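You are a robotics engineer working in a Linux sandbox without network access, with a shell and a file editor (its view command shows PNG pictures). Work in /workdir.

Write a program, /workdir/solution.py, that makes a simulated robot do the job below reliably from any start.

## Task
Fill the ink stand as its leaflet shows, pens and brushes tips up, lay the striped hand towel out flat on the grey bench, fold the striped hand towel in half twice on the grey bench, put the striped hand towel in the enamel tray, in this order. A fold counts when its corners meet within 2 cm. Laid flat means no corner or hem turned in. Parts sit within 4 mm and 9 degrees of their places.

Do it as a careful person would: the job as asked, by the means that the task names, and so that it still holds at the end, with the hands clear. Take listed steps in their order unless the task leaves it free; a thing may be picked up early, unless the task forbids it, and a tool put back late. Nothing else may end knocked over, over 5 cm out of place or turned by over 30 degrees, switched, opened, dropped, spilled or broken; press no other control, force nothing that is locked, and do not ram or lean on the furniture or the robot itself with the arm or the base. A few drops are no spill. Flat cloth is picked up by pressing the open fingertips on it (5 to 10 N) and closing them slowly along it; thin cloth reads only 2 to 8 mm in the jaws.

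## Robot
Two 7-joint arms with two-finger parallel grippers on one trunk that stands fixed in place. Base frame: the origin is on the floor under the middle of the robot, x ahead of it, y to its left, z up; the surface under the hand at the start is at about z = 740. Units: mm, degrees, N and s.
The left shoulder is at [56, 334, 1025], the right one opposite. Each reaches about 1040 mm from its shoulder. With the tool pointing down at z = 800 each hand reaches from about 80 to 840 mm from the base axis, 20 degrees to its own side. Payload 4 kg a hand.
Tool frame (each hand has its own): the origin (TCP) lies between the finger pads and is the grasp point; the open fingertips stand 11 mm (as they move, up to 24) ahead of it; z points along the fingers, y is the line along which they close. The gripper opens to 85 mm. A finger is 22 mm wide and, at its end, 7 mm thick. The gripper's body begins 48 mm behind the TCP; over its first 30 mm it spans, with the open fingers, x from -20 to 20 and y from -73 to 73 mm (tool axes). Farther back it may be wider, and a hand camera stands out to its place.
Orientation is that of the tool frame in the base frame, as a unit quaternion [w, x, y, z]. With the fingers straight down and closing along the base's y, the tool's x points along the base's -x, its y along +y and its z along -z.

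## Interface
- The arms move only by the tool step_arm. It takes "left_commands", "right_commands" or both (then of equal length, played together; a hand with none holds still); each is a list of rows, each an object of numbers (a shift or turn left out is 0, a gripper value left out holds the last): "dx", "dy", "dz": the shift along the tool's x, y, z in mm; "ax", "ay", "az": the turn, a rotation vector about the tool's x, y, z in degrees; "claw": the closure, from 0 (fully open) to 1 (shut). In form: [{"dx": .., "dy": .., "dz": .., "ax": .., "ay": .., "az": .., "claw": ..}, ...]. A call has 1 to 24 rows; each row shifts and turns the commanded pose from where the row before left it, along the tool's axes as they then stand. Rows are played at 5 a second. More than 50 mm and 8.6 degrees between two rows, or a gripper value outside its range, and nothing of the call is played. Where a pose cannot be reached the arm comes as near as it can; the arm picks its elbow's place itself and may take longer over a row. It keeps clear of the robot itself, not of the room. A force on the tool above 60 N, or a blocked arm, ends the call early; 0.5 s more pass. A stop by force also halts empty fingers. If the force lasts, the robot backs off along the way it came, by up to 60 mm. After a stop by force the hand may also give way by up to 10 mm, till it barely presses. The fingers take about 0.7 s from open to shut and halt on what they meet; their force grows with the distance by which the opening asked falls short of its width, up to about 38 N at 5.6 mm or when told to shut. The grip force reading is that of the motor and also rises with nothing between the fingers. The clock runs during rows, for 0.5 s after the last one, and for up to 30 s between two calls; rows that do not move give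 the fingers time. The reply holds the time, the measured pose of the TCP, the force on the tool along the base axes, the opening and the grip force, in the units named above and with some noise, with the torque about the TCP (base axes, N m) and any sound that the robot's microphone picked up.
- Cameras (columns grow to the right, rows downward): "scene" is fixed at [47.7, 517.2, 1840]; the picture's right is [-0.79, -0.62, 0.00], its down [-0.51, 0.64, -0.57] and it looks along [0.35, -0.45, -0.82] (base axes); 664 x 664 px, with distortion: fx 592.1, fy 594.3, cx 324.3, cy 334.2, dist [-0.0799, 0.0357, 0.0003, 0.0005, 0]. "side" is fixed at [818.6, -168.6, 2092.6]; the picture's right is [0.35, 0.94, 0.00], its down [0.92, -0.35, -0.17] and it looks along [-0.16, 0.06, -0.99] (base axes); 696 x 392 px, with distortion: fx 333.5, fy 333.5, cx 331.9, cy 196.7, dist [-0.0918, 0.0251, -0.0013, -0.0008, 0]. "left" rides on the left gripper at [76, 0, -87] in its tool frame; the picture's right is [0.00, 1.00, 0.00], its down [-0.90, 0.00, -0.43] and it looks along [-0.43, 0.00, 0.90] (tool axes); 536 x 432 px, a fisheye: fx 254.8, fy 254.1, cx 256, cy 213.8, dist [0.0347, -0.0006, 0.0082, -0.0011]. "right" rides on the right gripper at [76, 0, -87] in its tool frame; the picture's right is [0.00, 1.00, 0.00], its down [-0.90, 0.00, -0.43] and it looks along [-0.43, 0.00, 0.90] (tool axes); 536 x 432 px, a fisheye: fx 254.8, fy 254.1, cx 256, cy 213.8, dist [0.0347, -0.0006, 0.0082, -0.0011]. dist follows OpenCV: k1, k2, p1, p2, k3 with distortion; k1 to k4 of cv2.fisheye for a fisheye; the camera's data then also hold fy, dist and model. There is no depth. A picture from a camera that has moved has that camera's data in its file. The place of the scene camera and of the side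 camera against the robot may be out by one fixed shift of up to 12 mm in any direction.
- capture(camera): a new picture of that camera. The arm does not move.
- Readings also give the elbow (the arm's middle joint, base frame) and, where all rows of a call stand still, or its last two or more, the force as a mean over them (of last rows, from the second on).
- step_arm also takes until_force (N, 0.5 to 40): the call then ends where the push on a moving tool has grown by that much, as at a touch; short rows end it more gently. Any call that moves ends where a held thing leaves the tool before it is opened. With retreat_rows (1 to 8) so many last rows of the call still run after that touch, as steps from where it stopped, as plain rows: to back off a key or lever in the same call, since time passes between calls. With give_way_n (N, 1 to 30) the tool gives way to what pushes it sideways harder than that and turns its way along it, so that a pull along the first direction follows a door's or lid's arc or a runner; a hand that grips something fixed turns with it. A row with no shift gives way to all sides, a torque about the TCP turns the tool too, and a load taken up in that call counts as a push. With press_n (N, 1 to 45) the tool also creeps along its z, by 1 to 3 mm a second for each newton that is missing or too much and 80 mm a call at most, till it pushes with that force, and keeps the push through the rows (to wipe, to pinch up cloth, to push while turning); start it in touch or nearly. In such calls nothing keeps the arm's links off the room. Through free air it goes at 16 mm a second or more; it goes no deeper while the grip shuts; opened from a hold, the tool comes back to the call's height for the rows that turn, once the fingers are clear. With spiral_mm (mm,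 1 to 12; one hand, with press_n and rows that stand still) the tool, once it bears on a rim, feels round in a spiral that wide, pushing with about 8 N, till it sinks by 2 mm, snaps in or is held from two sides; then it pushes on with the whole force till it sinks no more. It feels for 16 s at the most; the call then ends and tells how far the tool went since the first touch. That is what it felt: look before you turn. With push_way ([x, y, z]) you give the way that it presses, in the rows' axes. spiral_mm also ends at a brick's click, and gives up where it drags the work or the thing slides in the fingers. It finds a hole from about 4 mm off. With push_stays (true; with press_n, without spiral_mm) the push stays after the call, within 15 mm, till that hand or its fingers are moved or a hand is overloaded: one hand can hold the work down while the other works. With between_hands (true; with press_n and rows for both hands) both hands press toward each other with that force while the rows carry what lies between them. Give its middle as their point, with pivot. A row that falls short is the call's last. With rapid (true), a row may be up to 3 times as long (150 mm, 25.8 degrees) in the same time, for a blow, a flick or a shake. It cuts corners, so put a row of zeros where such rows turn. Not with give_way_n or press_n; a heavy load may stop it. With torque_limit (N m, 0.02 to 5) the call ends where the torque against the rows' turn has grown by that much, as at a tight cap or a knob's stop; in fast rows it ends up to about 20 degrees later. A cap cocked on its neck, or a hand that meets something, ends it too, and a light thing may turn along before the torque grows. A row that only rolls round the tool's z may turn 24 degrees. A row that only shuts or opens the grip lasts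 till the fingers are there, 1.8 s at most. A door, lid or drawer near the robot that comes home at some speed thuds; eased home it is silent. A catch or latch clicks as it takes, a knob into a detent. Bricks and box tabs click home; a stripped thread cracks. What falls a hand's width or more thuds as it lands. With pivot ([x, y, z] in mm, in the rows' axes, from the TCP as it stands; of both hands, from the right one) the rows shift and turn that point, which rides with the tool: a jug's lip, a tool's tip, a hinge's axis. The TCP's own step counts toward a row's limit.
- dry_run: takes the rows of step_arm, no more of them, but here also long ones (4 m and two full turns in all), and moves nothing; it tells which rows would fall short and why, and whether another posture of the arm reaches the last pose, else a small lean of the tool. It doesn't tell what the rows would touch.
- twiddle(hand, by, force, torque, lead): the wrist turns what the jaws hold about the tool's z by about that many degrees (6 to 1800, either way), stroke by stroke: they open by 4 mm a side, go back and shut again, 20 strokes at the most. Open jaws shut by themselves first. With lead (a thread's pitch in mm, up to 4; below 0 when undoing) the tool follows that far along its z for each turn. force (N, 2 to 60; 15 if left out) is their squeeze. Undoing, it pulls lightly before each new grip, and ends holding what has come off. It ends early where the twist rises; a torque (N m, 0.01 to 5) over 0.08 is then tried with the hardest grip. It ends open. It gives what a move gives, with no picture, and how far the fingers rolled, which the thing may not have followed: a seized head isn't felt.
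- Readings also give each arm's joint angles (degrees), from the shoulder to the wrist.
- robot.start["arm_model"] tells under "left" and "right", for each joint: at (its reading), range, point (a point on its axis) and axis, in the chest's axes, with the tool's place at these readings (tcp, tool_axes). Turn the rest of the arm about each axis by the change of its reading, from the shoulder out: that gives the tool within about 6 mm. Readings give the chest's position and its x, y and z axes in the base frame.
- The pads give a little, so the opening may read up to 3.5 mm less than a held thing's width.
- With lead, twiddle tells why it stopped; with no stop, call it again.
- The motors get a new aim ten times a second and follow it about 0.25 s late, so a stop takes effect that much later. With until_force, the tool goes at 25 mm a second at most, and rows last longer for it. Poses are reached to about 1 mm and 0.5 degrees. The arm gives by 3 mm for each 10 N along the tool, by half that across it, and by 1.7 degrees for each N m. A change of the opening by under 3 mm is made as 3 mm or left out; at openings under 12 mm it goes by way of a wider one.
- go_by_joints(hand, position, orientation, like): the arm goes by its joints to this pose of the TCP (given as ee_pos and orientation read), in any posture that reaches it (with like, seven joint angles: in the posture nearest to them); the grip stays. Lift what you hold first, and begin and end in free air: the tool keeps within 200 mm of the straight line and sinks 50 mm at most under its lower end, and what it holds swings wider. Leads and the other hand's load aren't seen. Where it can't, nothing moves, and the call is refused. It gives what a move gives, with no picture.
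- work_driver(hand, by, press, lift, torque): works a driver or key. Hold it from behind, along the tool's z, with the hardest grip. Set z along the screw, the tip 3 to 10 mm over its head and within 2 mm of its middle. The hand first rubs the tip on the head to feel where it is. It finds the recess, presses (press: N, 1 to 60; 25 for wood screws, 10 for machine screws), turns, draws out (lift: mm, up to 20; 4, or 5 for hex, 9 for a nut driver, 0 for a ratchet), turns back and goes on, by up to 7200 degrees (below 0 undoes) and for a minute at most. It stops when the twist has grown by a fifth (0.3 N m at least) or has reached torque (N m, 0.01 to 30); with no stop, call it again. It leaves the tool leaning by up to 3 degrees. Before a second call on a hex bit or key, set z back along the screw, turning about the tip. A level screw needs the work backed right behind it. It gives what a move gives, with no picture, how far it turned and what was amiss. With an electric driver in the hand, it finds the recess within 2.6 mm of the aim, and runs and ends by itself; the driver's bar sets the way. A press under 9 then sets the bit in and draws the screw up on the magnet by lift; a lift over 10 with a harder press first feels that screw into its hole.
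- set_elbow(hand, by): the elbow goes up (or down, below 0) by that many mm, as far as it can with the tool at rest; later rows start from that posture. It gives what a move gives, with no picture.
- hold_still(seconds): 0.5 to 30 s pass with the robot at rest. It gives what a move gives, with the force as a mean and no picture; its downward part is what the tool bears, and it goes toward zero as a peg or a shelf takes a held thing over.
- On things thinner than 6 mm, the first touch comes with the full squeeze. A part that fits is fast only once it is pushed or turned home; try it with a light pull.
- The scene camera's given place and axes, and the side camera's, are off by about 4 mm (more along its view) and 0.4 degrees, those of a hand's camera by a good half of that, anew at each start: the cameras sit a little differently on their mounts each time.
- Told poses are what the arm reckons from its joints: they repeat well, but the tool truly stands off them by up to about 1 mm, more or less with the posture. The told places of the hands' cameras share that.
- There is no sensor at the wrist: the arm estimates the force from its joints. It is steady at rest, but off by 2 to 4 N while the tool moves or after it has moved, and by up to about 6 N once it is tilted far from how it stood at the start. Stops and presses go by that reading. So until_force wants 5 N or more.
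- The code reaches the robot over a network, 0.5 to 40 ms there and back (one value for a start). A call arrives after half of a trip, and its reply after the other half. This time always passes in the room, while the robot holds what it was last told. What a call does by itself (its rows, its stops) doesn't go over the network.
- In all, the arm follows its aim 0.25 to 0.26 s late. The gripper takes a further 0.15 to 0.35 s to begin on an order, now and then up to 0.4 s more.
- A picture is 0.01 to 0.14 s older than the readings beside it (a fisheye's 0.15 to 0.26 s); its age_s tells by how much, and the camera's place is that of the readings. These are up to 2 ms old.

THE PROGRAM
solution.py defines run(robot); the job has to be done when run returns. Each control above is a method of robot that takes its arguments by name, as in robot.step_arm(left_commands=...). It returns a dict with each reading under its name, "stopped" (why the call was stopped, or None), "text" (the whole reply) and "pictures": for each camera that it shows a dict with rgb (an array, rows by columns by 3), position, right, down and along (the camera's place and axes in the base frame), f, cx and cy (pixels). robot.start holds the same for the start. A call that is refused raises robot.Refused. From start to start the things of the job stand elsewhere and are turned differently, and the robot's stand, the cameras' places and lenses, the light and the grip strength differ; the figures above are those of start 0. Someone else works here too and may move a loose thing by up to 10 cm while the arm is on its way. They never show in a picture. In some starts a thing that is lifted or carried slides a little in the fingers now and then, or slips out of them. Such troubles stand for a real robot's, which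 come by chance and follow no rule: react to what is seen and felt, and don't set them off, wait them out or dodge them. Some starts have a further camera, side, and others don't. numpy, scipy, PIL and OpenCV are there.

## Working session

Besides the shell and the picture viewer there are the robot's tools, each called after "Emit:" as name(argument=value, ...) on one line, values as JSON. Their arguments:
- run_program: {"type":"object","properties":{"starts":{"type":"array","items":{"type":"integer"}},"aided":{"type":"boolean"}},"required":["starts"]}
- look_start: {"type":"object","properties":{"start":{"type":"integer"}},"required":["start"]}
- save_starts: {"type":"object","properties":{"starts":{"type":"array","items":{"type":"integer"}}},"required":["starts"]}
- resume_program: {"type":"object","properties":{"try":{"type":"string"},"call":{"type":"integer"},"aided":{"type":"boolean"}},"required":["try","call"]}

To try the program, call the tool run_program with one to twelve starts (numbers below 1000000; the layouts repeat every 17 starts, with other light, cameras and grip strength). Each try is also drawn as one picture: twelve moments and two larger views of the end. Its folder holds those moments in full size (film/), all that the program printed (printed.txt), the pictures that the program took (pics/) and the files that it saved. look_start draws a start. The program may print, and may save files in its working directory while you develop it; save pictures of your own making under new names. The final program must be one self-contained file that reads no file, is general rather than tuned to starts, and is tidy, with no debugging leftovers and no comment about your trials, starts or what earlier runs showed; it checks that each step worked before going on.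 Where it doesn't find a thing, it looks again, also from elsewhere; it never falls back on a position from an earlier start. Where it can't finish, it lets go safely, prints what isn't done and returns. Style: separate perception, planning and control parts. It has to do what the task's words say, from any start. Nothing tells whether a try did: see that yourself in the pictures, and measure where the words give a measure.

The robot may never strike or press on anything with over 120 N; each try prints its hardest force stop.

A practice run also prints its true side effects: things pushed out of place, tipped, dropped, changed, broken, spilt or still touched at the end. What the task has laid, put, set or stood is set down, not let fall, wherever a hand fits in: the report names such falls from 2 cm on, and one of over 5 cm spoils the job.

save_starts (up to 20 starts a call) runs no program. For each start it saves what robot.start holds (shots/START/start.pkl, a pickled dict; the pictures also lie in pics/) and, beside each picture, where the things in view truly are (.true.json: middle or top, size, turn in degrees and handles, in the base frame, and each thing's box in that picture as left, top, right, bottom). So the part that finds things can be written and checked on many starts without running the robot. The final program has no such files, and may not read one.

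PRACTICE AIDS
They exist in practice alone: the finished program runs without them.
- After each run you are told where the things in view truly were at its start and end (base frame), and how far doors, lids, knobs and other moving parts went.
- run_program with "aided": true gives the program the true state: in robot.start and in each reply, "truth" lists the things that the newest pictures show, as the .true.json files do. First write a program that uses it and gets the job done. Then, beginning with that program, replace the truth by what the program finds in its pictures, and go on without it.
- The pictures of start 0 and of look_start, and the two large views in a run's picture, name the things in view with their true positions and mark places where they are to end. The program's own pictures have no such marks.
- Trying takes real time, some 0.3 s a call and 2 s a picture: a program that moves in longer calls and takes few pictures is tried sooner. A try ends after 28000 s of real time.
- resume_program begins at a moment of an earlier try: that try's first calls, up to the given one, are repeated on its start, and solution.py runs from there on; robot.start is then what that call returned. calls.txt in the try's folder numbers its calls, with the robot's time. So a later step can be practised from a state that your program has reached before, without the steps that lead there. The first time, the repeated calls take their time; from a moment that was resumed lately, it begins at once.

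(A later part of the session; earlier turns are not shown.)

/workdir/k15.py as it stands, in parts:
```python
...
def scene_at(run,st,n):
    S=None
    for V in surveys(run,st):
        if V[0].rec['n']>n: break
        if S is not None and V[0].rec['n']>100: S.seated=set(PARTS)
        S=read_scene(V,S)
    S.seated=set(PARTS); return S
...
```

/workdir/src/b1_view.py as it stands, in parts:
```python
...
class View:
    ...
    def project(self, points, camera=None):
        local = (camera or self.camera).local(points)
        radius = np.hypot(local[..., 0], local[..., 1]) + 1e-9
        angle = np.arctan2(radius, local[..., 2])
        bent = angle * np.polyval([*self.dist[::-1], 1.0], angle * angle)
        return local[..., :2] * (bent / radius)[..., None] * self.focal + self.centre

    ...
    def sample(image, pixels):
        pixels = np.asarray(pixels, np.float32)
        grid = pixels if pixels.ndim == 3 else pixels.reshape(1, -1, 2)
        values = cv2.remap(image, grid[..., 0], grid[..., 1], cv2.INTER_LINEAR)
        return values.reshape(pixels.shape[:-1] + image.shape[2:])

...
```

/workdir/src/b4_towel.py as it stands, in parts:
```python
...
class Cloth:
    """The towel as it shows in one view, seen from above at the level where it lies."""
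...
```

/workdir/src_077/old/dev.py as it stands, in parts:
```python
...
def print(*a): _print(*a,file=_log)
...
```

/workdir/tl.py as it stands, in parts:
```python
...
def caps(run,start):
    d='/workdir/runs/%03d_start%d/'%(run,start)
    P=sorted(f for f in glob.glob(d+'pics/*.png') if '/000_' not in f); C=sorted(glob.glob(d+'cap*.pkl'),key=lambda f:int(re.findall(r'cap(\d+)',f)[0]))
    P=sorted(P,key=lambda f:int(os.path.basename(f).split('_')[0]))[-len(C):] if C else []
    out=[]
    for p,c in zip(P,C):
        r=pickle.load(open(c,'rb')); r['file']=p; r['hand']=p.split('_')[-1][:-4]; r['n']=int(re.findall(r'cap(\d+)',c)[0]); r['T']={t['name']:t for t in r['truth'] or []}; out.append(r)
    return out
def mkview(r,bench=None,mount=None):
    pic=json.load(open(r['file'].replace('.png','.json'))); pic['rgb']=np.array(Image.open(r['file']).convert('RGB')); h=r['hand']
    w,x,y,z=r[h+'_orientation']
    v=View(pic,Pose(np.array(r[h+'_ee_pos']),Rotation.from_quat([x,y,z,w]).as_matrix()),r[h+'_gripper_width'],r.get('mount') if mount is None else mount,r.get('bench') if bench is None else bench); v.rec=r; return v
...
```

```bash
cd /workdir; cat src/e3_towel.py
```

```text
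TIME_ALLOWED = 1700.0


class TowelWork:
    """Looking at the towel and taking hold of it, for the three steps that handle it."""

    def __init__(self, worker):
        self.worker, self.hands = worker, worker.hands
        self.holds, self.misses = {}, 0
        worker.survey()
        self.settle()

    @property
    def scene(self):
        return self.worker.scene

    def settle(self):
        """Choose where the towel is to lie, from the latest survey."""
        self.solid = Relief(self.scene, towel=False)
        self.place = flat_place(self.solid, self.scene)
        self.edge = level_frame((self.scene.front, self.place.point[1]), BENCH_Z, 0.0)

    def find(self):
        """The towel and its free corners. Where it does not show, the whole bench is looked over again."""
        if self.hands.time > TIME_ALLOWED:
            raise Unfinished("the towel has taken too long")
        for aside in (0.0, 45.0, -45.0, 0.0):
            middle = self.scene.towel_middle()
            if middle is not None:
                cloth, corners = self.inspect("right", middle if distance(middle, self.place.point) > 70.0 else self.place.point[:2])
                if cloth.area > 0.15 * TOWEL_LENGTH * TOWEL_WIDTH:
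                    return cloth, corners
            if self.scene.tray is not None:
                self.fetch_from_tray()
            self.worker.survey(aside)
            self.settle()
        raise Unfinished("the towel was not found on the bench")

    def look_down(self, point):
        return self.worker.look_down("right", point, 345.0, Relief(self.scene), facing=0.0, tilts=(8.0, 20.0)) or self.worker.look("right")

    def look_in_tray(self):
        middle = self.scene.tray.point
        return Cloth(self.look_down(middle), self.scene, middle[:2], TRAY_FLOOR + 8.0, tray=True)

    def fetch_from_tray(self):
        """If the towel lies in the tray, lift it back onto the bench."""
        def route(hold):
            return [hold.tool.shifted(UP * 150.0), *raise_route(hold, self.place, hold.tool)]

        cloth, tray = self.look_in_tray(), self.scene.tray
        spots = cloth.plan.xy[cloth.stripes() & cloth.plan.inside(footprint(tray, TRAY_SIZE - 90.0))]
        if len(spots) > 200:
            holds = self.plain_holds("right", spots[np.linalg.norm(spots - spots.mean(0), axis=1).argmin()])
            if holds and self.take(holds, route):
                self.carry(route)
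            self.give_up_holds()

    def inspect(self, hand, middle):
        """The towel and its free corners, from two looks."""
        cloths = []
        if not self.holds:
            self.worker.make_way_for(hand, Relief(self.scene))
        for aside in (70.0, -20.0):
            pose = viewpoint(hand, self.solid, middle + [0.0, aside * SIDE[hand]], 345.0, 0.0, tilts=(8.0, 20.0))
            if pose is not None:
                self.worker.reach(hand, pose, Relief(self.scene), opening=85.0)
            cloths.append(Cloth(self.worker.look(hand), self.scene, middle))
        corners = [seen_twice(first, second, corner) for first, second in zip(cloths, cloths[::-1]) for corner in first.corners()]
        corners.sort(key=lambda corner: -corner.score)
        corners = [corner for index, corner in enumerate(corners) if all(distance(corner.point, other.point) > 15.0 for other in corners[:index])]
        self.scene.towel_seen(cloths[-1])
        note("inspect", hand, cloths[-1], corners)
        return cloths[-1], corners

    def easiest(self, holds, route_for):
        """Of several holds for one hand, the one that strains the arm least on the route to come."""
        def strain(hold):
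            path = path_through(hold.hand, [hold.tool, hold.tool, *route_for(hold)])
            return max(-2.0, self.hands.arms[hold.hand].best_posture(self.hands.joints(hold.hand), path, self.solid.wall)[1])

        return min(holds, key=strain) if len(holds) > 1 else holds[0]

    def choose(self, choices, route_for):
        """The easiest hold at the first place that has any; where pinches keep missing, at the next places in turn."""
        choices = [holds for holds in choices if holds]
        return self.easiest(choices[self.misses // 2 % len(choices)], route_for) if choices else None

    def corner_holds(self, hand, corner):
        return corner_holds(hand, corner, self.solid, self.scene, other_way=self.misses % 2 == 1)

    def plain_holds(self, hand, point):
        return plain_holds(hand, point, self.solid, self.scene)

    def holding(self, hand):
        return hand in self.holds and self.worker.has_cloth(hand)

    def take(self, holds, route_for):
        """Pinch the towel with one hand or both; tell whether all have hold."""
        hands, relief = self.hands, Relief(self.scene)
        if len(holds) == 1 and not self.holds:
            self.worker.make_way_for(holds[0].hand, relief)
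        for hold in sorted(holds, key=lambda hold: hold.hand != "right"):
            above = hold.tool.shifted(UP * (35.0 if hold.corner else 75.0))
            if not self.worker.reach(hold.hand, above, relief, opening=hold.opening, then=[hold.tool, *route_for(hold)]):
                self.misses += 2
                return False
        held = self.worker.pinch({hold.hand: hold.tool for hold in holds}, holds[0].opening, {hold.hand: hold.shift for hold in holds}, holds[0].layered)
        self.holds.update({hold.hand: hold for hold in holds})
        self.misses = 0 if held else self.misses + 1
        note("took", {hold.hand: (hands.opening(hold.hand), hold.corner and (hold.corner.free, kind_of(hold.corner)[1] * SIDE[hold.hand])) for hold in holds})
        return held

    def carry(self, route_for, step=25.0, **options):
        """Take every holding hand along its route; tell whether they all got there with the towel."""
        stopped = self.hands.follow({hand: route_for(hold) for hand, hold in self.holds.items()}, step=step, **options)
        self.scene.towel_moved(self.place)
        return stopped is None and all(map(self.holding, self.holds))

    def shake(self, swing):
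        """Loosen the folds of the hanging towel."""
        aim = dict(self.hands.aim)
        return self.carry(lambda hold: [aim[hold.hand].shifted(np.multiply(swing, share)) for share in (1, -1, 1, -1, 1, -1, 0, 0)], 140.0, rapid=True)

    def let_go(self, *hands):
        if hands:
            self.hands.stay(hands, 2, opening=30.0)
            self.hands.follow({hand: [self.hands.aim[hand].shifted(UP * 60.0 - self.hands.aim[hand].axes[:, 2] * 30.0)] for hand in hands}, step=25.0)
        for hand in hands:
            del self.holds[hand]

    def spread_ridge(self, hands, opening):
        if hands:
            self.worker.unpinch(hands, opening)
        for hand in hands:
            del self.holds[hand]

    def give_up_holds(self):
        """Whatever still hangs from the hands is first laid in the middle of its place."""
        hands, place = self.hands, self.place
        for _ in range(3):
            self.let_go(*[hand for hand in self.holds if not self.holding(hand)])
            tips = [tip_of(hands.aim[hand]) for hand in self.holds]
            if all(tip[2] < BENCH_Z + 42.0 and tip[0] > self.scene.front + 10.0 for tip in tips):
                break
            if len(tips) == 2:
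                span = distance(*tips) - 15.0
                self.carry(lambda hold: [*diagonal_route(hold, place, span, True), hold.pose(place, 100.0, span / 2, 20.0)])
                continue
            self.worker.make_way_for(next(iter(self.holds)), Relief(self.scene))
            drawn_out = tips[0][2] < BENCH_Z + 70.0 and tips[0][0] > self.scene.front + 30.0
            self.carry(lambda hold: ([] if drawn_out else raise_route(hold, place, hands.aim[hold.hand]) + draw_route(hold, place))
                       + [hold.pose(place, 20.0, 150.0, 18.0, (10.0, 0.0))])
        self.let_go(*self.holds)


class Spreader:
    """The second step: find the two corners of a long hem, let the towel hang from them and lay it out."""

    def __init__(self, work):
        self.work, self.hands = work, work.hands

    def run(self):
        """The frame of the towel once it lies flat on the bench."""
        work, tried, laid_anew, pair = self.work, [], 0, None
        for _ in range(36):
            cloth, corners = work.find()
            frame, found = open_frame(cloth, corners)
            note("open", frame, list(found), frame and cloth.shear(frame))
            if frame is not None:
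                flat = lies_flat(cloth, frame, found, 16.0 if laid_anew < 2 else 26.0)
                if self.touch_up(cloth, frame, found, flat, tried):
                    continue
                if flat:
                    return frame
                corners = hem_to_lay_anew(cloth, frame, found, better=laid_anew % 3 == (2 if cloth.area > 0.93 * TOWEL_LENGTH * TOWEL_WIDTH else 0))
                laid_anew += 1
            tried = []
            pair = self.long_pair(corners, 160.0) if frame is not None or pair is None else None
            if pair is None:
                pair = self.work_from_one_corner(cloth, corners)
                work.give_up_holds()
            if pair is not None and work.take(pair, self.spread_route):
                span = self.stretch()
                if span is not None and not self.lay_over_edge(span):
                    self.lay_drawn_out(span)
            work.give_up_holds()
        raise Unfinished("the towel is not laid out flat")

    def touch_up(self, cloth, frame, found, flat, tried):
        """Do one thing that the open towel needs and that is not yet among those `tried`; tell whether there was any."""
        work = self.work
        outline, wanted = (footprint(each, (TOWEL_WIDTH, TOWEL_LENGTH)) for each in (frame, work.place))
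        off = np.linalg.norm(outline - wanted, axis=1).max()
        if tried.count("slide") < 3 and off < 170.0 and (outline[:, 0].min() < work.scene.front + 2.0 or off > (45.0 if flat else 25.0)):
            tried.append("slide")
            self.slide(frame, work.place.shifted([3.0, 0.0, 0.0]))
        elif len(found) > 2 and abs(cloth.shear(frame)) > 0.6 and "square" not in tried:
            tried.append("square")
            self.pull_square(frame, cloth.shear(frame))
        else:
            return False
        return True

    def spread_route(self, hold):
        return [hang_pose(hold, self.work.place, LONG_SPAN), *edge_route(hold, self.work.edge, LONG_SPAN)]

    def long_pair(self, corners, least):
        """Holds for both hands on two corners at least so far apart, whose long hems point at each other."""
        work, pairs, corners = self.work, [], clear_corners(corners)
        for left in corners:
            for right in corners:
                across = left.point - right.point
                skew = max(angle_between(right.long, across), angle_between(left.long, -across))
                if left.striped != right.striped and least < np.linalg.norm(across) < TOWEL_LENGTH + 12.0 and across[1] > 0.5 * abs(across[0]) and skew < 60.0:
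                    pairs.append((0.01 * skew - left.score - right.score, left, right))
        for _, left, right in sorted(pairs, key=lambda pair: pair[0]):
            holds = [work.corner_holds(hand, corner) for hand, corner in zip(HANDS, (left, right))]
            if all(holds):
                pair = [work.easiest(choices, self.spread_route) for choices in holds]
                if hands_apart(pair[0].tool, pair[1].tool) > 35.0:
                    return pair
        return None

    def work_from_one_corner(self, cloth, corners):
        """The right hand keeps one corner while the left tries others. Drawn out, the towel ends in a corner;
        stretched between those two and laid down, it shows the other two. If a whole long hem shows, return holds on that."""
        work, place = self.work, self.work.place

        def route(hold):
            return raise_route(hold, place, hold.tool) + draw_route(hold, place) + self.spread_route(hold)

        choices = [work.corner_holds("right", corner) for corner in sorted(clear_corners(corners), key=lambda corner: -corner_merit(corner))]
        anchor = work.choose(choices + [work.plain_holds("right", point) for point in cloth.tips()], route)
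        if anchor is None or not work.take([anchor], route) or not self.draw_out() or self.hands.opening("right") > 4.5:
            return None
        diagonal_end, laid_out = None, False
        for _ in range(4):
            cloth, corners = work.inspect("left", place.point[:2])
            pair = self.long_pair(corners, TOWEL_LENGTH - 25.0) if laid_out else None
            second = self.second_hold(anchor, diagonal_end, cloth, corners)
            if pair is not None or second is None:
                return pair
            if not work.take([second], self.spread_route):
                work.let_go(*work.holds.keys() & {"left"})
                continue
            span = self.stretch()
            if span is None or self.lay_over_edge(span):
                break
            laid_out = span > LONG_SPAN - 55.0
            if laid_out and (not self.lay_drawn_out(span) or span < LONG_SPAN + 35.0):
                break
            diagonal_end = tip_of(self.hands.aim["left"]) if laid_out else None
            work.let_go("left")
            if not laid_out and not self.draw_out():
                break
        return None

    def draw_out(self):
        """Let the towel hang from the right hand, shake it and trail it out on the bench; tell whether the hand still has it."""
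        work = self.work
        work.worker.make_way_for("right", Relief(work.scene))
        return (work.carry(lambda hold: raise_route(hold, work.place, self.hands.aim["right"]), 30.0) and work.shake([0.0, 45.0, 40.0])
                and work.carry(lambda hold: draw_route(hold, work.place), 30.0))

    def second_hold(self, anchor, diagonal_end, cloth, corners):
        """A hold for the left hand on the other corner of the held hem, or else on the far end of the towel."""
        work, held = self.work, self.hands.aim["right"]
        corners, tips = second_places(anchor.corner, tip_of(held), diagonal_end, corners, cloth.tips())
        choices = [work.corner_holds("left", corner) for corner in corners] + [work.plain_holds("left", point) for point in tips]
        return work.choose([[hold for hold in holds if hands_apart(hold.tool, held) > 35.0] for holds in choices], self.spread_route)

    def stretch(self):
        """Lift the towel, pull it taut and shake it; the span between the hands, or None."""
        work, hands, place = self.work, self.hands, self.work.place
        span = np.clip(distance(hands.aim["left"].point, hands.aim["right"].point) - 25.0, 235.0, 370.0)
        if not work.carry(lambda hold: [hang_pose(hold, place, span)]):
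            return None
        hands.rest()
        work.carry(lambda hold: [hang_pose(hold, place, 435.0)], 5.0, until_force=6.0)
        span = distance(tip_of(hands.pose("left")), tip_of(hands.pose("right"))) - 6.0
        note("stretched", span)
        if all(map(work.holding, HANDS)) and work.carry(lambda hold: [hang_pose(hold, place, span - 35.0)]) and work.shake([50.0, 0.0, 35.0]):
            note("shaken")
            return span
        return None

    def lay_over_edge(self, span):
        """If the hands hold a long hem, lay the towel out; tell whether they did.

        A pinched hem stays turned in. Let go over the bench's edge it falls open; the towel is slid back later.
        """
        work = self.work
        if not -55.0 < span - LONG_SPAN < 35.0 or not work.carry(lambda hold: edge_route(hold, work.edge, span)[:-1]):
            return False
        if not self.trails_open() or not work.carry(lambda hold: edge_route(hold, work.edge, span)[-1:]):
            return False
        self.hands.stay(HANDS, 4, opening=34.0)
        self.hands.follow({hand: [self.hands.aim[hand].shifted(UP * 50.0)] for hand in HANDS}, step=20.0)
        work.holds.clear()
        note("released")
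        return True

    def lay_drawn_out(self, span):
        """Lay down what the hands hold so that the other corners show, the one next to the right hand's on top."""
        work, corner = self.work, self.work.holds["right"].corner
        away = corner is None or kind_of(corner)[1] < 0
        return work.carry(lambda hold: [hang_pose(hold, work.place, span - 10.0), *diagonal_route(hold, work.place, span, away)])

    def trails_open(self):
        """Whether the whole lower hem trails far behind the hands, so that the towel will stay on the bench when let go."""
        for hand in HANDS:
            tip = tip_of(self.hands.aim[hand])[:2]
            cloth = Cloth(self.work.worker.look(hand), self.work.scene, tip + [60.0, -100.0 * SIDE[hand]])
            note("trail", hand, cloth, cloth.trail(tip, SIDE[hand]) >= 124.0, [int(cloth.trail(tip, SIDE[hand]))])
            if cloth.trail(tip, SIDE[hand]) < 124.0:
                return False
        return True

    def drag(self, moves):
        """Press the closed fingertips of both hands on the towel and move each from a start to a goal."""
        work, hands = self.work, self.hands
        poses = {hand: sliding_poses(hand, *moves[hand], facing_and_lean(hand, hands.aim[hand].axes)[0], work.solid) for hand in HANDS}
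        for hand in HANDS[::-1]:
            if poses[hand] is None or not work.worker.reach(hand, poses[hand][0].shifted(UP * 25.0), work.solid, opening=0.0, then=poses[hand]):
                return
        hands.follow({hand: poses[hand][:1] for hand in HANDS}, until_force=8.0)
        hands.stay(HANDS, 4, press_n=6.0)
        hands.follow({hand: [hands.aim[hand].shifted(end.point - start.point)] for hand, (start, end) in poses.items()}, step=10.0, press_n=6.0)
        hands.follow({hand: [hands.aim[hand].shifted(UP * 40.0)] for hand in HANDS}, step=20.0)
        hands.forget_press(HANDS)
        note("slid")

    def slide(self, frame, goal):
        """Draw the open towel by its far corners from one frame to another."""
        self.drag({hand: [corner_of(each, 1, SIDE[hand]).inside(48.0, 45.0) for each in (frame, goal)] for hand in HANDS})

    def pull_square(self, frame, shear):
        """Draw the ends of the shorter diagonal apart: the halves of a sheared towel would miss each other."""
        ends = {hand: corner_of(frame, -np.sign(shear) * SIDE[hand], SIDE[hand]).inside(40.0, 30.0) for hand in HANDS}
        pull = 4.0 + 3.6 * min(abs(shear), 4.0)
        self.drag({hand: [end, end + unit(end - frame.point[:2]) * pull] for hand, end in ends.items()})


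class Folder:
    """The last two steps. A fold is made by lifting the towel at its middle line and laying it down again."""

    def __init__(self, work):
        self.work, self.hands = work, work.hands

    def run(self, flat, spread):
        """Tell whether the towel lies in the tray, folded twice. It is put there only if its corners lie within `spread` of each other."""
        solid = self.work.solid
        crease, span = middle_crease(flat, (0.0, 0.0), -0.3), TOWEL_WIDTH - 2 * HEM_OFFSET
        half = self.fold(crease, crease_holds(crease, span, False, solid), span, TOWEL_LENGTH / 2, 63.0, (20.0, 8.0))
        if half is None or not half.measures((TOWEL_WIDTH, TOWEL_LENGTH / 2), (12.0, 10.0), 0.93):
            return False
        crease, span = middle_crease(half.frame, (1.0, -1.2), 0.2), half.depth - 2 * HEM_OFFSET - 1.0
        packet = self.fold(crease, crease_holds(crease, span, True, solid), span, TOWEL_WIDTH / 2, 46.0, (65.0, 40.0, 20.0, 8.0))
        if packet is None or not packet.measures((TOWEL_LENGTH / 2, TOWEL_WIDTH / 2), (20.0, 20.0), 0.905):
            return False
        note("fold spread", corner_spread(packet.cloth))
        return corner_spread(packet.cloth) < spread and self.put_in_tray(packet)

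    def fold(self, crease, holds, span, depth, sink, margins):
        """The hands turn the towel in the air, so that it ends with the new crease away from the robot. Return its outline, or None.

        It is drawn onto the bench by the first of the `margins` for which there is room.
        """
        work, edge, ridge = self.work, self.work.edge, 0.45 * holds[1].opening - 5.8
        plan = best_drape([Drape(crease, edge.shifted([depth - ridge + margin, 0.0, 0.0]), span - 2.0, ridge, depth - ridge, lean, edge, sink, wipe)
                           for lean in (40.0, 34.0, 28.0, 22.0, 15.0) for wipe in (holds[0].layered, False) for margin in margins], holds, work.solid)
        note("fold plan", [hold.tilt for hold in holds], plan.lean, plan.wipe, plan.end, plan.spare(holds, work.solid))
        if not (self.take_layers if holds[0].layered else self.take_ridge)(holds, plan.route):
            return None
        if not any(work.carry(plan.lift_route, step) for step in (20.0, 8.0)) or not work.carry(plan.lay_route, 20.0):
            return None
        note("fold laid", plan.lean)
        self.hands.stay(HANDS, 2, opening=plan.OPENING)
        self.hands.follow({hand: plan.retreat(hold) for hand, hold in work.holds.items()}, step=15.0)
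        work.holds.clear()
        return self.outline(plan.end.place([ridge - 4.0 - depth / 2, 0.0, 0.0]))

    def take_layers(self, holds, route_for):
        """Loose layers slip on each other when they are gathered. So the right hand, at the old crease, first lifts both into a ridge for the left."""
        work, (left, right) = self.work, holds
        if not (self.take_ridge([right], route_for) and work.carry(lambda hold: [hold.tool.shifted(UP * TENT_HEIGHT)], 12.0)
                and self.take_ridge([left], route_for)):
            return False
        tip, along = tip_of(self.hands.aim["left"])[:2], heading(right.tool.point - left.tool.point)
        cloth = Cloth(work.worker.look("left"), work.scene, tip)
        wings = [cloth.reach(tip, along + side * np.array([70.0, 76.0, 82.0])) for side in (1, -1)]
        note("wings", cloth, np.array(wings), tip)
        if max(wings) < (TOWEL_WIDTH - left.opening) / 2 + 18.0:
            return True
        work.spread_ridge(HANDS, left.opening)
        return False

    def take_ridge(self, holds, route_for):
        """A pinch that missed or jammed is made anew, a jammed one on the ridge as it stands. If that keeps failing, the ridge is spread out again."""
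        work, opening = self.work, holds[0].opening
        for _ in range(4):
            work.take(holds, route_for)
            if any(hold.hand not in work.holds for hold in holds):
                break
            holds = [hold for hold in holds if not hold.thickness[0] < self.hands.opening(hold.hand) < hold.thickness[1]]
            if not holds:
                return True
            anew = HEM_OPENING if all(work.holding(hold.hand) for hold in holds) else opening
            holds = [hold.again(anew) for hold in holds]
            work.spread_ridge([hold.hand for hold in holds], anew)
        work.spread_ridge(list(work.holds), opening)
        return False

    def outline(self, middle):
        """The folded towel as it lies about `middle`."""
        cloth = Cloth(self.work.look_down(middle), self.work.scene, middle[:2], BENCH_Z + 5.0)
        self.work.scene.towel_seen(cloth)
        folded = Folded.of(cloth)
        note("fold seen", cloth, folded and folded.frame, folded and folded.breadth, folded and folded.depth, folded and 100 * folded.filled)
        return folded

    def look_at_tray(self):
        """Update the tray's frame from a look at it, or else from a survey."""
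        work = self.work
        for aside in (0.0, 45.0, -45.0):
            tray = work.scene.tray
            if tray is not None:
                tray = find_tray(Plan.around([work.look_down(tray.point)], tray.point, 250.0, BENCH_Z + 20.0, 2.0))
            if tray is not None:
                work.scene.tray = tray
                return
            work.worker.survey(aside)
        if work.scene.tray is None:
            raise Unfinished("the enamel tray was not found")

    def put_in_tray(self, packet):
        """The folded towel is pinched at one end and drawn into the tray."""
        work = self.work
        self.look_at_tray()
        tray, hold = work.scene.tray, packet_hold(packet)
        route = tray_route(hold, tray)
        if not self.take_ridge([hold], lambda _: route) or not work.carry(lambda _: route, 15.0):
            return False
        note("fold dragged")
        self.set_down(route[-1])
        work.scene.towel = None
        cloth = work.look_in_tray()
        note("fold seen", cloth, "in tray", tray, lies_in_tray(cloth, tray), np.array(cloth.plan.rectangle(cloth.stripes())[2:]) if cloth.stripes().any() else 0)
        return lies_in_tray(cloth, tray)

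    def set_down(self, tool):
        """Open the right hand so that only its outer finger moves, and lift it off."""
        hands, openings = self.hands, np.linspace(16.0, 30.0, 3)
        poses = [tool.shifted(tool.axes[:, 1] * (width - 10.0) / 2) for width in openings]
        hands.play({"right": poses}, openings)
        hands.move("right", poses[-1].shifted(UP * 60.0), step=20.0)
        self.work.holds.clear()
```

```bash
cd /workdir; cat src/e1_work.py src/e4_job.py; cat src/y12.py src/y6.py; cat k37.py k15.py
```

```text
class Unfinished(Exception):
    """A step of the job could not be done."""


class Worker:
    """Looking and moving about over the bench, for all steps of the job."""

    PARKED = {"left": Pose(np.array([380.0, 490.0, 1080.0]), tool_axes(-20.0)),
              "right": Pose(np.array([420.0, -390.0, 1080.0]), tool_axes(15.0))}

    def __init__(self, robot):
        self.hands = Hands(robot)
        self.mount_error = {hand: np.zeros(6) for hand in HANDS}
        self.bench_tone = {hand: None for hand in HANDS}
        self.scene = None

    def look(self, hand):
        """A picture is a little older than its readings, so the arm first comes to rest."""
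        hands = self.hands
        hands.rest()
        view = View(hands.picture(hand), hands.pose(hand), hands.opening(hand), self.mount_error[hand], self.bench_tone[hand])
        if self.bench_tone[hand] is None:
            self.bench_tone[hand] = view.bench_tone
        return view

    def reach(self, hand, goal, relief, load=None, opening=None, then=()):
        """Go up as far as the things on the way ask for, across, and down; tell whether the hand arrived.

        Where that, or the poses to come in `then`, would strain the arm, it crosses by its joints into a better posture.
        """
        hands, arm = self.hands, self.hands.arms[hand]
        points = hand_points(85.0) if load is None else np.vstack([hand_points(40.0), load])
        for higher in (0.0, 110.0, None):
            start = hands.aim[hand]
            level = crossing_level(hand, start, goal, relief, points)
            crossing = [pose.at_height(level) for pose in (start, goal) if pose.point[2] < level]
            strain = arm.strain(hands.joints(hand), path_through(hand, [start, *crossing, goal, *then]), relief.wall)
            if strain <= 0.0:
                return hands.move(hand, *crossing, goal, opening=opening) is None
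            swing = None if higher is None else swing_route(arm, hands.joints(hand), start, [goal, *then], level + higher, relief, points)
            note("strain", hand, strain, swing and swing.strain, swing and swing.joints)
            if swing is None or swing.strain > strain - 2.0:
                break
            if swing.leaving.point[2] > start.point[2] + 1.0:
                hands.move(hand, swing.leaving)
            if hands.swing(hand, swing.arrival, swing.joints):
                return hands.move(hand, goal, opening=opening) is None
        if strain > 18.0 or crossing and hands.move(hand, *crossing, opening=opening):
            return False
        return hands.move(hand, goal, opening=opening) is None

    def make_way_for(self, hand, relief):
        other = "left" if hand == "right" else "right"
        if np.linalg.norm(self.hands.aim[other].point - self.PARKED[other].point) > 20.0:
            self.reach(other, self.PARKED[other], relief)

    def travel(self, hand, goal, relief, load=None, opening=None, then=()):
        """Move one hand with the other out of its way."""
        self.make_way_for(hand, relief)
        return self.reach(hand, goal, relief, load, opening, then)

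    def look_down(self, hand, point, height, relief, **options):
        pose = viewpoint(hand, relief, point, height, **options)
        if pose is None:
            return None
        load = options.get("load")
        return self.look(hand) if self.travel(hand, pose, relief, load, opening=85.0 if load is None else None) else None

    def survey(self, aside=0.0):
        """Look over the whole bench from three places; `aside` shifts them for another try."""
        relief = Relief(self.scene)
        left, right, middle = (camera_above(hand, (x + 0.4 * aside, y + aside), 440.0, 0.0, 15.0)
                               for hand, x, y in (("left", 480.0, 280.0), ("right", 480.0, -350.0), ("right", 490.0, -70.0)))
        self.reach("right", right, relief, opening=85.0)
        self.reach("left", left, relief, opening=85.0)
        views = [self.look("left"), self.look("right")]
        self.travel("right", middle, relief)
        views.append(self.look("right"))
        self.scene = read_scene(views, self.scene)

    def pinch(self, tools, opening, inward, layered):
        """Press the open fingertips on the cloth and close them slowly, with a level shift `inward` for each hand; tell whether all hold it.

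        On cloth that lies `layered` the jaws make the last of their way in one go.
        """
        hands, press = self.hands, 9.0
        hands.follow({hand: [tool] for hand, tool in tools.items()}, until_force=10.0)
        hands.stay(tools, 7 if layered else 5, press_n=press)
        last = 14.0 if layered else 0.0
        openings = [*np.linspace(opening, last, int((opening - last) / 6.1) + 2)[1:], *[0.0] * layered]
        starts = dict(hands.aim)
        for _ in range(4):
            paths = {hand: [starts[hand].shifted(at(inward[hand], 0.0) * (1.0 - width / opening)).at_height(hands.aim[hand].point[2]) for width in openings]
                     for hand in tools}
            if hands.play(paths, openings, press_n=press) is None:
                break
            openings = [width for width in openings[:-1] if width < min(map(hands.opening, tools)) - 3.0] + [0.0]
        if not layered and max(hands.opening(hand) for hand in tools) > 4.5:
            hands.stay(tools, 4, opening=0.0, press_n=3.0)
        hands.follow({hand: [hands.aim[hand].shifted(UP * max(12.0, tool.point[2] - hands.aim[hand].point[2]))] for hand, tool in tools.items()})
        hands.forget_press(tools)
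        return all(map(self.has_cloth, tools))

    def has_cloth(self, hand):
        return 0.5 < self.hands.opening(hand) < 20.0

    def unpinch(self, names, opening):
        """The reverse of a pinch, from just above the ground: the fingertips spread the ridge out again."""
        hands = self.hands
        hands.follow({hand: [hands.aim[hand].shifted(-UP * 14.0)] for hand in names}, until_force=7.0)
        hands.stay(names, 3, press_n=7.0)
        openings = np.linspace(16.0, opening, int(opening / 8.0))
        hands.play({hand: [hands.aim[hand]] * len(openings) for hand in names}, openings, press_n=7.0)
        hands.follow({hand: [hands.aim[hand].shifted(UP * 50.0)] for hand in names})
        hands.forget_press(names)

    def stand_back(self):
        """Leave both hands open and clear of everything; what one still holds is first lowered till it rests."""
        hands = self.hands
        for hand in HANDS:
            if 0.5 < hands.opening(hand) < 45.0 and hands.grip_force(hand) > 2.5:
                hands.move(hand, hands.aim[hand].at_height(BENCH_Z + 20.0), until_force=6.0)
                hands.stay([hand], 3, opening=hands.opening(hand) + 15.0)
        for hand in HANDS:
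            self.reach(hand, self.PARKED[hand], Relief(self.scene))


def put_towel_away(worker):
    """Lay the towel out, fold it and put it in the tray. After a fold that went wrong it is laid out anew."""
    work = TowelWork(worker)
    for spread in (17.0, 17.0, 18.0, 18.0, 19.0, 20.0, 20.0):
        if Folder(work).run(Spreader(work).run(), spread):
            return
        note("again")
        work.give_up_holds()
    raise Unfinished("the towel does not lie folded in the tray")


def run(robot):
    worker = Worker(robot)
    filler = StandFiller(worker)
    steps = [("fill the ink stand", filler.run),
             ("lay out the towel, fold it twice and put it in the tray", lambda: put_towel_away(worker)),
             ("see that the ink stand is still filled", filler.fill)]
    try:
        worker.survey()
        while steps:
            steps[0][1]()
            del steps[0]
    except (Unfinished, robot.Refused) as trouble:
        print(f"Stopped, {trouble}. Not done: " + "; ".join(name for name, _ in steps) + ".")
    worker.stand_back()
LIMIT=375
def run(robot):
    global SPY, LIMIT
    SPY=robot=Spy(robot); W=robot.worker=Worker(robot)
    try:
        if START%17 not in (11,12,15):
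            LIMIT=680; W.survey(); StandFiller(W).run(); log('* STAND DONE t%.0f'%SPY.last['t']); return
        work=TowelWork(W); W.scene.seated=set(PARTS); work.settle(); log('* place',work.place.point,work.place.yaw,W.scene.front)
        for _ in range(3):
            flat=Spreader(work).run(); log('* FLAT')
            if Folder(work).run(flat, 23.0): log('* DONE'); break
            log('* REDO')
            if SPY.last['t']>230: break
            work.give_up_holds()
    except Unfinished as e: log('* UNFINISHED',e)
    except TimeoutError: log('* LIMIT')
    except Exception:
        import traceback; log('* CRASH', traceback.format_exc())
LIMIT=1200
def run(robot):
    global SPY
    SPY=robot=Spy(robot); W=robot.worker=Worker(robot); filler=StandFiller(W); W.survey()
    for name,step in (('STAND',filler.run),('TOWEL',lambda:put_towel_away(W)),('CHECK',filler.fill),('PARK',W.stand_back)):
        try: step(); log('*',name,'DONE t%.0f'%SPY.last['t'])
        except Unfinished as e: log('*',name,'UNFINISHED',e)
        except TimeoutError: log('* LIMIT'); break
        except Exception:
            import traceback; log('* CRASH', traceback.format_exc())
from k15 import *
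import sys
np.set_printoptions(precision=2,suppress=True,linewidth=200)
for run,st in ((77,208),(77,218),(77,213),(76,97),(76,15)):
    S=scene_at(run,st,400); C=caps(run,st); out=[]
    ns=[b['n'] for a,b in zip(C,C[1:]) if a['tag'].startswith('inspect') and b['tag'].startswith('inspect') and b['n']-a['n']<5 and b['hand']=='right' and [t for t in b['truth'] if t['name'].startswith('str') and t.get('lies_open',0)>0.95]]
    for n in ns[:3]:
        cl,co=cloth_at(run,st,n,S); fr,found=open_frame(cl,co); print(run,st,n,'%.3f'%(cl.area/354/256),[round(c.score,2) for c in co],len(found),fr and lies_flat(cl,fr,found,16),cl.view.camera.point,fr and fr.point[:2],flush=True)
from sv import *
def scene_at(run,st,n):
    S=None
    for V in surveys(run,st):
        if V[0].rec['n']>n: break
        if S is not None and V[0].rec['n']>100: S.seated=set(PARTS)
        S=read_scene(V,S)
    S.seated=set(PARTS); return S
def cloth_at(run,st,n,S,middle=None):
    C=caps(run,st); i=[r['n'] for r in C].index(n); vs=[mkview(r) for r in C[i-1:i+1]]
    if middle is None: middle=vs[1].camera.point[:2]+[0,-20]
    cl=[Cloth(v,S,middle) for v in vs]
    corners=[seen_twice(a,b,c) for a,b in zip(cl,cl[::-1]) for c in a.corners()]; corners.sort(key=lambda c:-c.score)
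    corners=[c for i,c in enumerate(corners) if all(distance(c.point,o.point)>15 for o in corners[:i])]
    return cl[-1],corners
if __name__=='__main__':
    S=scene_at(49,56,411); R=Relief(S,towel=False); P=flat_place(R,S); print(S.front,P.point,P.yaw)
    for n in (411,438,499,508):
        cl,co=cloth_at(49,56,n,S); yaw,ag=cl.stripe_heading(); print(n,cl.area/354/256,yaw,ag,cl.at_edge,rough_frame(cl))
    fr=level_frame((254.4,-116.7),BENCH_Z,-2.4)
    for h in HANDS:
        a,b=[corner_of(e,1,SIDE[h]).inside(48.,45.) for e in (fr,P)]; print(h,a,b,sliding_poses(h,a,b,0.,R) is not None)
    im=np.uint8(np.clip((R.heights-740)*3,0,255))[:150,100:350][::-1,::-1]; cv2.imwrite('v/a.jpg',cv2.resize(im,None,fx=3,fy=3,interpolation=0))
```

```bash
cd /workdir; python3 mont.py v/a.jpg 3 0.8 runs/078_start29/i076.jpg runs/078_start29/i116.jpg runs/078_start29/i171.jpg runs/078_start79/i131.jpg runs/078_start79/i144.jpg runs/078_start79/i186.jpg; ls runs/078_start29/i*.jpg runs/078_start79/i*.jpg; cat src/b1_view.py; diff src_077/b4_towel.py src/b4_towel.py
```

```text
runs/078_start29/i016.jpg
runs/078_start29/i031.jpg
runs/078_start29/i051.jpg
runs/078_start29/i064.jpg
runs/078_start29/i066.jpg
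runs/078_start29/i076.jpg
runs/078_start29/i090.jpg
runs/078_start29/i092.jpg
runs/078_start29/i102.jpg
runs/078_start29/i116.jpg
runs/078_start29/i132.jpg
runs/078_start29/i145.jpg
runs/078_start29/i147.jpg
runs/078_start29/i157.jpg
runs/078_start29/i171.jpg
runs/078_start79/i016.jpg
runs/078_start79/i030.jpg
runs/078_start79/i044.jpg
runs/078_start79/i056.jpg
runs/078_start79/i073.jpg
runs/078_start79/i093.jpg
runs/078_start79/i106.jpg
runs/078_start79/i108.jpg
runs/078_start79/i118.jpg
runs/078_start79/i131.jpg
runs/078_start79/i144.jpg
runs/078_start79/i160.jpg
runs/078_start79/i162.jpg
runs/078_start79/i172.jpg
runs/078_start79/i186.jpg
# --------------------------------------------------------------------------------------
# Perception: pictures
# --------------------------------------------------------------------------------------

def box_points(low, high, steps=2):
    axes = [np.linspace(a, b, steps) for a, b in zip(low, high)]
    return np.stack(np.meshgrid(*axes), -1).reshape(-1, 3)


def gripper_parts(opening):
    """Convex pieces that cover the gripper, in its tool frame."""
    half, tip = opening / 2, FINGER_REACH + 2.0 - 13.0 * (opening / 85.0) ** 3
    parts = [box_points((-30, -32, -80), (30, 32, -60), 5), box_points((-20, -20, -60), (20, 20, -48), 5)]
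    for sign in (1, -1):
        pad = box_points((-13, half - 2, tip - 42), (13, half + 11, tip), 3)
        knuckle = box_points((-15, half, tip - 56), (15, half + 30, tip - 36), 3)
        root = box_points((-20, 8, -72), (20, 48 + half * 0.6, -56), 3)
        parts += [piece * [1, sign, 1] for piece in (pad, np.vstack([knuckle, root]))]
    return parts


def disc(radius):
    size = 2 * int(round(radius)) + 1
    return cv2.getStructuringElement(cv2.MORPH_ELLIPSE, (size, size))


def grown(mask, radius):
    return cv2.dilate(mask.astype(np.uint8), disc(radius)) > 0


def shrunk(mask, radius):
    return cv2.erode(mask.astype(np.uint8), disc(radius)) > 0


def closed(mask, radius):
    return shrunk(grown(mask, radius), radius)


def opened(mask, radius):
    return grown(shrunk(mask, radius), radius)


def blobs(mask, least=1):
    """The connected pieces of a mask with at least so many pixels, largest first."""
    count, labels, stats, _ = cv2.connectedComponentsWithStats(mask.astype(np.uint8))
    areas = stats[:, cv2.CC_STAT_AREA]
    return [labels == i for i in sorted(range(1, count), key=lambda i: -areas[i]) if areas[i] >= least]


def hull_of(mask):
    filled = np.zeros(mask.shape, np.uint8)
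    if mask.any():
        cv2.fillConvexPoly(filled, cv2.convexHull(cv2.findNonZero(mask.astype(np.uint8))), 1)
    return filled > 0


def balanced_tones(levels, bench_light, bench_tone):
    """Tones without the bench's light and colour cast. An overexposed channel counts as no darker than it would be in white."""
    white = np.array([0.045, 0.0, -0.02])
    logs, burnt = np.log(levels + 6.0), np.clip((levels - 242.0) / 8.0, 0.0, 1.0)
    light = logs.mean(-1) - bench_light
    light += np.median(burnt, -1) * np.maximum(0.0, 0.25 - light)
    logs = logs - [bench_tone[1], 0.0, bench_tone[2]]
    logs += burnt * ((logs - white).max(-1, keepdims=True) + white - logs)
    return np.dstack([light, logs[..., ::2] - logs[..., 1:2]]).astype(np.float32)


class View:
    """A hand camera's picture, with its colours taken relative to the bench.

    `tones` holds for each pixel the log brightness, log red/green and log blue/green, all
    zero on the bench, so they do not depend on the light or on the camera's colour cast.
    """

    def __init__(self, picture, tool, opening, mount_error=None, bench_tone=None):
        self.tool = tool
        self.focal = np.array([picture["f"], picture["fy"]], float)
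        self.centre = np.array([picture["cx"], picture["cy"]], float)
        self.dist = np.array(picture["dist"], float)
        axes = np.array([picture["right"], picture["down"], picture["along"]], float).T
        self.told = Pose(np.array(picture["position"], float), axes)
        self.camera = self.corrected(np.zeros(6) if mount_error is None else mount_error)
        self.rgb = np.asarray(picture["rgb"])
        self.valid = self._unobstructed(opening)
        self.tones, self.bench_tone = self._relative_tones(bench_tone)

    def corrected(self, mount_error):
        """The camera's frame, given the shift and turn of its mount (camera axes)."""
        return Pose(self.told.place(mount_error[:3]), self.told.axes @ turn(mount_error[3:]))

    def project(self, points, camera=None):
        local = (camera or self.camera).local(points)
        radius = np.hypot(local[..., 0], local[..., 1]) + 1e-9
        angle = np.arctan2(radius, local[..., 2])
        bent = angle * np.polyval([*self.dist[::-1], 1.0], angle * angle)
        return local[..., :2] * (bent / radius)[..., None] * self.focal + self.centre

    def rays(self, pixels):
        plane = (np.asarray(pixels, float) - self.centre) / self.focal
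        bent = np.linalg.norm(plane, axis=-1) + 1e-9
        angle = bent.copy()
        for _ in range(4):
            angle = bent / np.polyval([*self.dist[::-1], 1.0], angle * angle)
        local = np.concatenate([plane * (np.sin(angle) / bent)[..., None], np.cos(angle)[..., None]], -1)
        return local @ self.camera.axes.T

    def on_level(self, pixels, z):
        """Where the rays of these pixels meet the level z."""
        rays = self.rays(pixels)
        return self.camera.point + rays * ((z - self.camera.point[2]) / np.minimum(rays[..., 2], -1e-3))[..., None]

    @staticmethod
    def sample(image, pixels):
        pixels = np.asarray(pixels, np.float32)
        grid = pixels if pixels.ndim == 3 else pixels.reshape(1, -1, 2)
        values = cv2.remap(image, grid[..., 0], grid[..., 1], cv2.INTER_LINEAR)
        return values.reshape(pixels.shape[:-1] + image.shape[2:])

    def sees(self, pixels):
        return self.sample(self.valid.astype(np.uint8) * 255, pixels) > 250

    def _unobstructed(self, opening):
        rows, columns = np.indices(self.rgb.shape[:2])
        inside = np.hypot((columns - self.centre[0]) / self.focal[0], (rows - self.centre[1]) / self.focal[1]) < 1.1
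        mask = inside.astype(np.uint8)
        for part in gripper_parts(opening):
            cv2.fillConvexPoly(mask, cv2.convexHull(np.int32(self.project(self.tool.place(part)))), 0)
        return shrunk(mask, 3)

    def _relative_tones(self, bench_tone):
        levels = cv2.GaussianBlur(self.rgb.astype(np.float32), (0, 0), 0.7)
        logs = np.log(levels + 6.0)
        tones = np.stack([logs.mean(-1), logs[..., 0] - logs[..., 1], logs[..., 2] - logs[..., 1]], -1)
        pixels = np.stack(np.meshgrid(np.arange(0, logs.shape[1], 5), np.arange(0, logs.shape[0], 5)), -1).reshape(-1, 2)
        ground = self.on_level(pixels, BENCH_Z)
        usable = self.valid & ~grown(self.rgb.max(-1) > 240, 2)
        pixels = pixels[usable[pixels[:, 1], pixels[:, 0]] & (ground[:, 0] > 230) & (ground[:, 0] < 900) & (np.abs(ground[:, 1] + 100) < 600)]
        samples = cv2.blur(tones, (5, 5))[pixels[:, 1], pixels[:, 0]]
        if bench_tone is None:
            seeds = samples[::max(1, len(samples) // 200)]
            votes = (np.abs(samples[None] - seeds[:, None]) < [0.15, 0.03, 0.03]).all(-1).sum(1)
            bench_tone = seeds[votes.argmax()]
        bench = (np.abs(samples - bench_tone) < [0.45, 0.05, 0.05]).all(-1)
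        if bench.sum() < 150:
            return balanced_tones(levels, bench_tone[0], bench_tone), bench_tone

        def terms(u, v):
            u, v = (u - self.centre[0]) / self.focal[0], (v - self.centre[1]) / self.focal[1]
            return np.stack([np.ones_like(u), u, v, u * u, u * v, v * v], -1)

        design, bright = terms(pixels[:, 0], pixels[:, 1]), samples[:, 0]
        shading = np.array([np.percentile(bright[bench], 22), 0, 0, 0, 0, 0])
        for width in (0.2, 0.15, 0.12, 0.08):
            use = bench & (np.abs(bright - design @ shading) < width)
            shading = np.linalg.solve(design[use].T @ design[use] + np.diag([1e-6] + [2.0] * 5), design[use].T @ bright[use])
        bench_tone = np.median(samples[use], 0)
        rows, columns = np.indices(logs.shape[:2])
        return balanced_tones(levels, terms(columns, rows) @ shading, bench_tone), bench_tone


class Plan:
    """Views redrawn as seen from above at one level; each cell comes from the nearest camera."""

    def __init__(self, views, low, high, z, cell):
        self.low, self.cell, self.z = np.array(low, float), cell, z
        rows, columns = np.indices(np.ceil((np.array(high) - self.low) / cell).astype(int))
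        self.xy = np.stack([rows, columns], -1) * cell + self.low
        points = np.concatenate([self.xy, np.full(rows.shape + (1,), z)], -1)
        self.tones = np.zeros(rows.shape + (3,), np.float32)
        self.slant = np.full(rows.shape, np.inf)
        for view in views:
            pixels = view.project(points)
            slant = np.linalg.norm(self.xy - view.camera.point[:2], axis=-1) / (view.camera.point[2] - z)
            better = view.sees(pixels) & (slant < self.slant)
            self.tones[better] = view.sample(view.tones, pixels)[better]
            self.slant[better] = slant[better]
        self.seen = np.isfinite(self.slant)

    @classmethod
    def around(cls, views, middle, reach, z, cell):
        middle = np.asarray(middle, float)[:2]
        return cls(views, middle - reach, middle + reach, z, cell)

    def cells(self, xy):
        """Points as (column, row), the order that OpenCV uses."""
        return ((np.asarray(xy, float)[..., :2] - self.low) / self.cell)[..., ::-1]

    def points(self, cells):
        return np.asarray(cells, float)[..., ::-1] * self.cell + self.low

    def values(self, image, xy):
        return View.sample(image.astype(np.float32), self.cells(xy))

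    def area(self, mask):
        return float(mask.sum()) * self.cell ** 2

    def inside(self, outline):
        mask = np.zeros(self.seen.shape, np.uint8)
        cv2.fillPoly(mask, [np.int32(np.round(self.cells(outline)))], 1)
        return mask > 0

    def near(self, point, radius):
        return np.linalg.norm(self.xy - np.asarray(point, float)[:2], axis=-1) < radius

    def rectangle(self, mask):
        """Middle, heading of the long side, length and width of the least rectangle around a mask."""
        middle, (first, second), angle = cv2.minAreaRect(self.xy[mask].astype(np.float32))
        if first < second:
            first, second, angle = second, first, angle + 90.0
        return np.array(middle), wrap(angle, 180.0), first + self.cell, second + self.cell


39c39,40
<         cream = np.maximum((red - blue - 0.03) / 0.08, (light - 0.06) / 0.14) * (red < 0.14) * (blue > -0.17) * (light > -0.7)
---
>         bright = np.minimum((light - 0.06) / 0.14, (red - blue - 0.01) / 0.05)
>         cream = np.maximum((red - blue - 0.03) / 0.08, bright) * (red < 0.14) * (blue > -0.17) * (light > -0.7)
```

View /workdir/v/a.jpg

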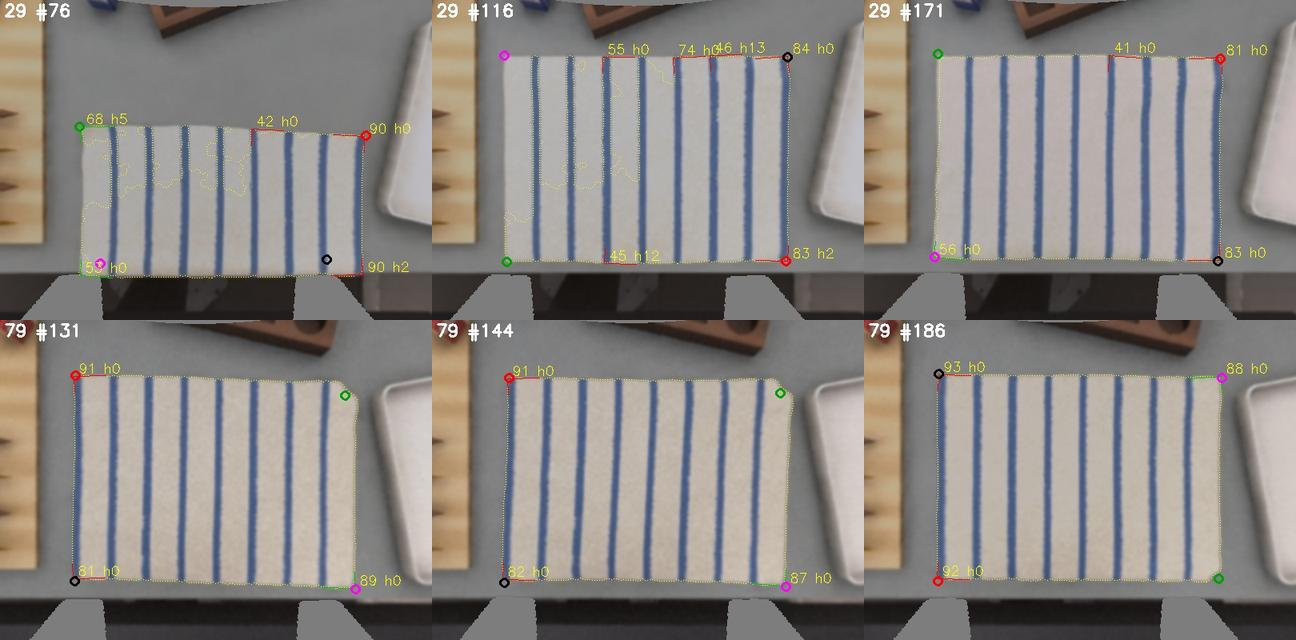

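```bash
cd /workdir; cat > k39.py <<'E'
from k15 import *
np.set_printoptions(precision=3,suppress=True,linewidth=200)
ims=[]
for run,st,n in ((78,29,116),(78,29,171),(77,208,540),(77,208,581)):
    S=scene_at(run,st,n); C=caps(run,st); i=[r['n'] for r in C].index(n)
    for r in C[i-1:i+1]:
        v=mkview(r); cl=Cloth(v,S,v.camera.point[:2]+[0,-20])
        L,R,B=np.moveaxis(cl.plan.tones,-1,0)
        def g(x,lo,hi): return cv2.applyColorMap(np.uint8(np.clip((x-lo)/(hi-lo),0,1)*255)[::-1,::-1].copy(),cv2.COLORMAP_JET)
        rgb=v.sample(v.rgb,v.project(np.dstack([cl.plan.xy,np.full(L.shape,741.)])))[::-1,::-1,::-1]
        row=np.hstack([rgb,g(L,-0.2,0.6),g(R-B,-0.1,0.2),g(cl.cover,0,1)])
        ims.append(cv2.resize(row,None,fx=.5,fy=.5,interpolation=cv2.INTER_AREA)[20:200]); print(run,st,r['n'],v.bench_tone,cl.area/354/256)
cv2.imwrite('v/a.jpg',np.vstack(ims))
E
python3 k39.py; sed -n 1,40p sv.py
```

```text
78 29 113 [ 5.007  0.025 -0.122] 0.500728283898305
78 29 116 [ 5.007  0.025 -0.121] 0.7028932733050848
78 29 167 [ 5.033  0.025 -0.122] 0.5961665783898306
78 29 171 [ 5.069  0.025 -0.121] 0.9896385063559322
77 208 537 [ 5.137 -0.052 -0.062] 0.9994703389830508
77 208 540 [ 5.206 -0.053 -0.054] 1.0091256179378532
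77 208 577 [ 5.056 -0.054 -0.061] 0.991746115819209
77 208 581 [ 5.256 -0.053 -0.054] 1.0021627824858756
# evaluate the surveys of recorded runs: python3 sv.py RUN [RUN..]
from tl import *
def surveys(run,start):
    C=[r for r in caps(run,start) if r['hand'] in HANDS]; B={}; out=[]; cur=[]
    for r in C:
        if r['tag'].startswith('survey'):
            v=mkview(r,B.get(r['hand'])); B.setdefault(r['hand'],v.bench_tone); cur.append(v)
            if len(cur)==3: yield cur; cur=[]
def truth(V):
    T={}
    for v in V: T.update(v.rec['T'])
    return T
if __name__=='__main__':
  for run in map(int,sys.argv[1:]):
    for d in sorted(glob.glob('runs/%03d_start*'%run)):
        st=int(d.split('start')[1]); S=None; line=[]
        for k,V in enumerate(surveys(run,st)):
            if k>3: break
            try: S=read_scene(V,S)
            except Exception as e: line.append('CRASH %s'%e); continue
            T=truth(V); bad=[]
            for p in PARTS:
                t=T.get(p.name)
                if not t: bad.append(p.colour+':unseen'); continue
                if 'ink stand' in T and distance(t['centre'],T['ink stand']['centre'])<100 and t['tilt']<5 and t['centre'][2]>768: continue
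                ds=[distance(s,t['centre']) for s in S.spots[p]]; ok=[i for i,x in enumerate(ds) if x<(45 if p.shape is PEN else 30)]
                if not ok: bad.append(p.colour+':MISS')
                elif ok[0]: bad.append(p.colour+':#%d'%ok[0])
            for n,x in (('stand',S.stand),('tray',S.tray),('board',S.board),('towel',S.towel),('leaflet',S.leaflet)):
                if x is None: bad.append('no '+n)
            line.append('[%d %s]'%(V[0].rec['n'],' '.join(bad)))
        print(run,st,st%17,*line,flush=True)
```

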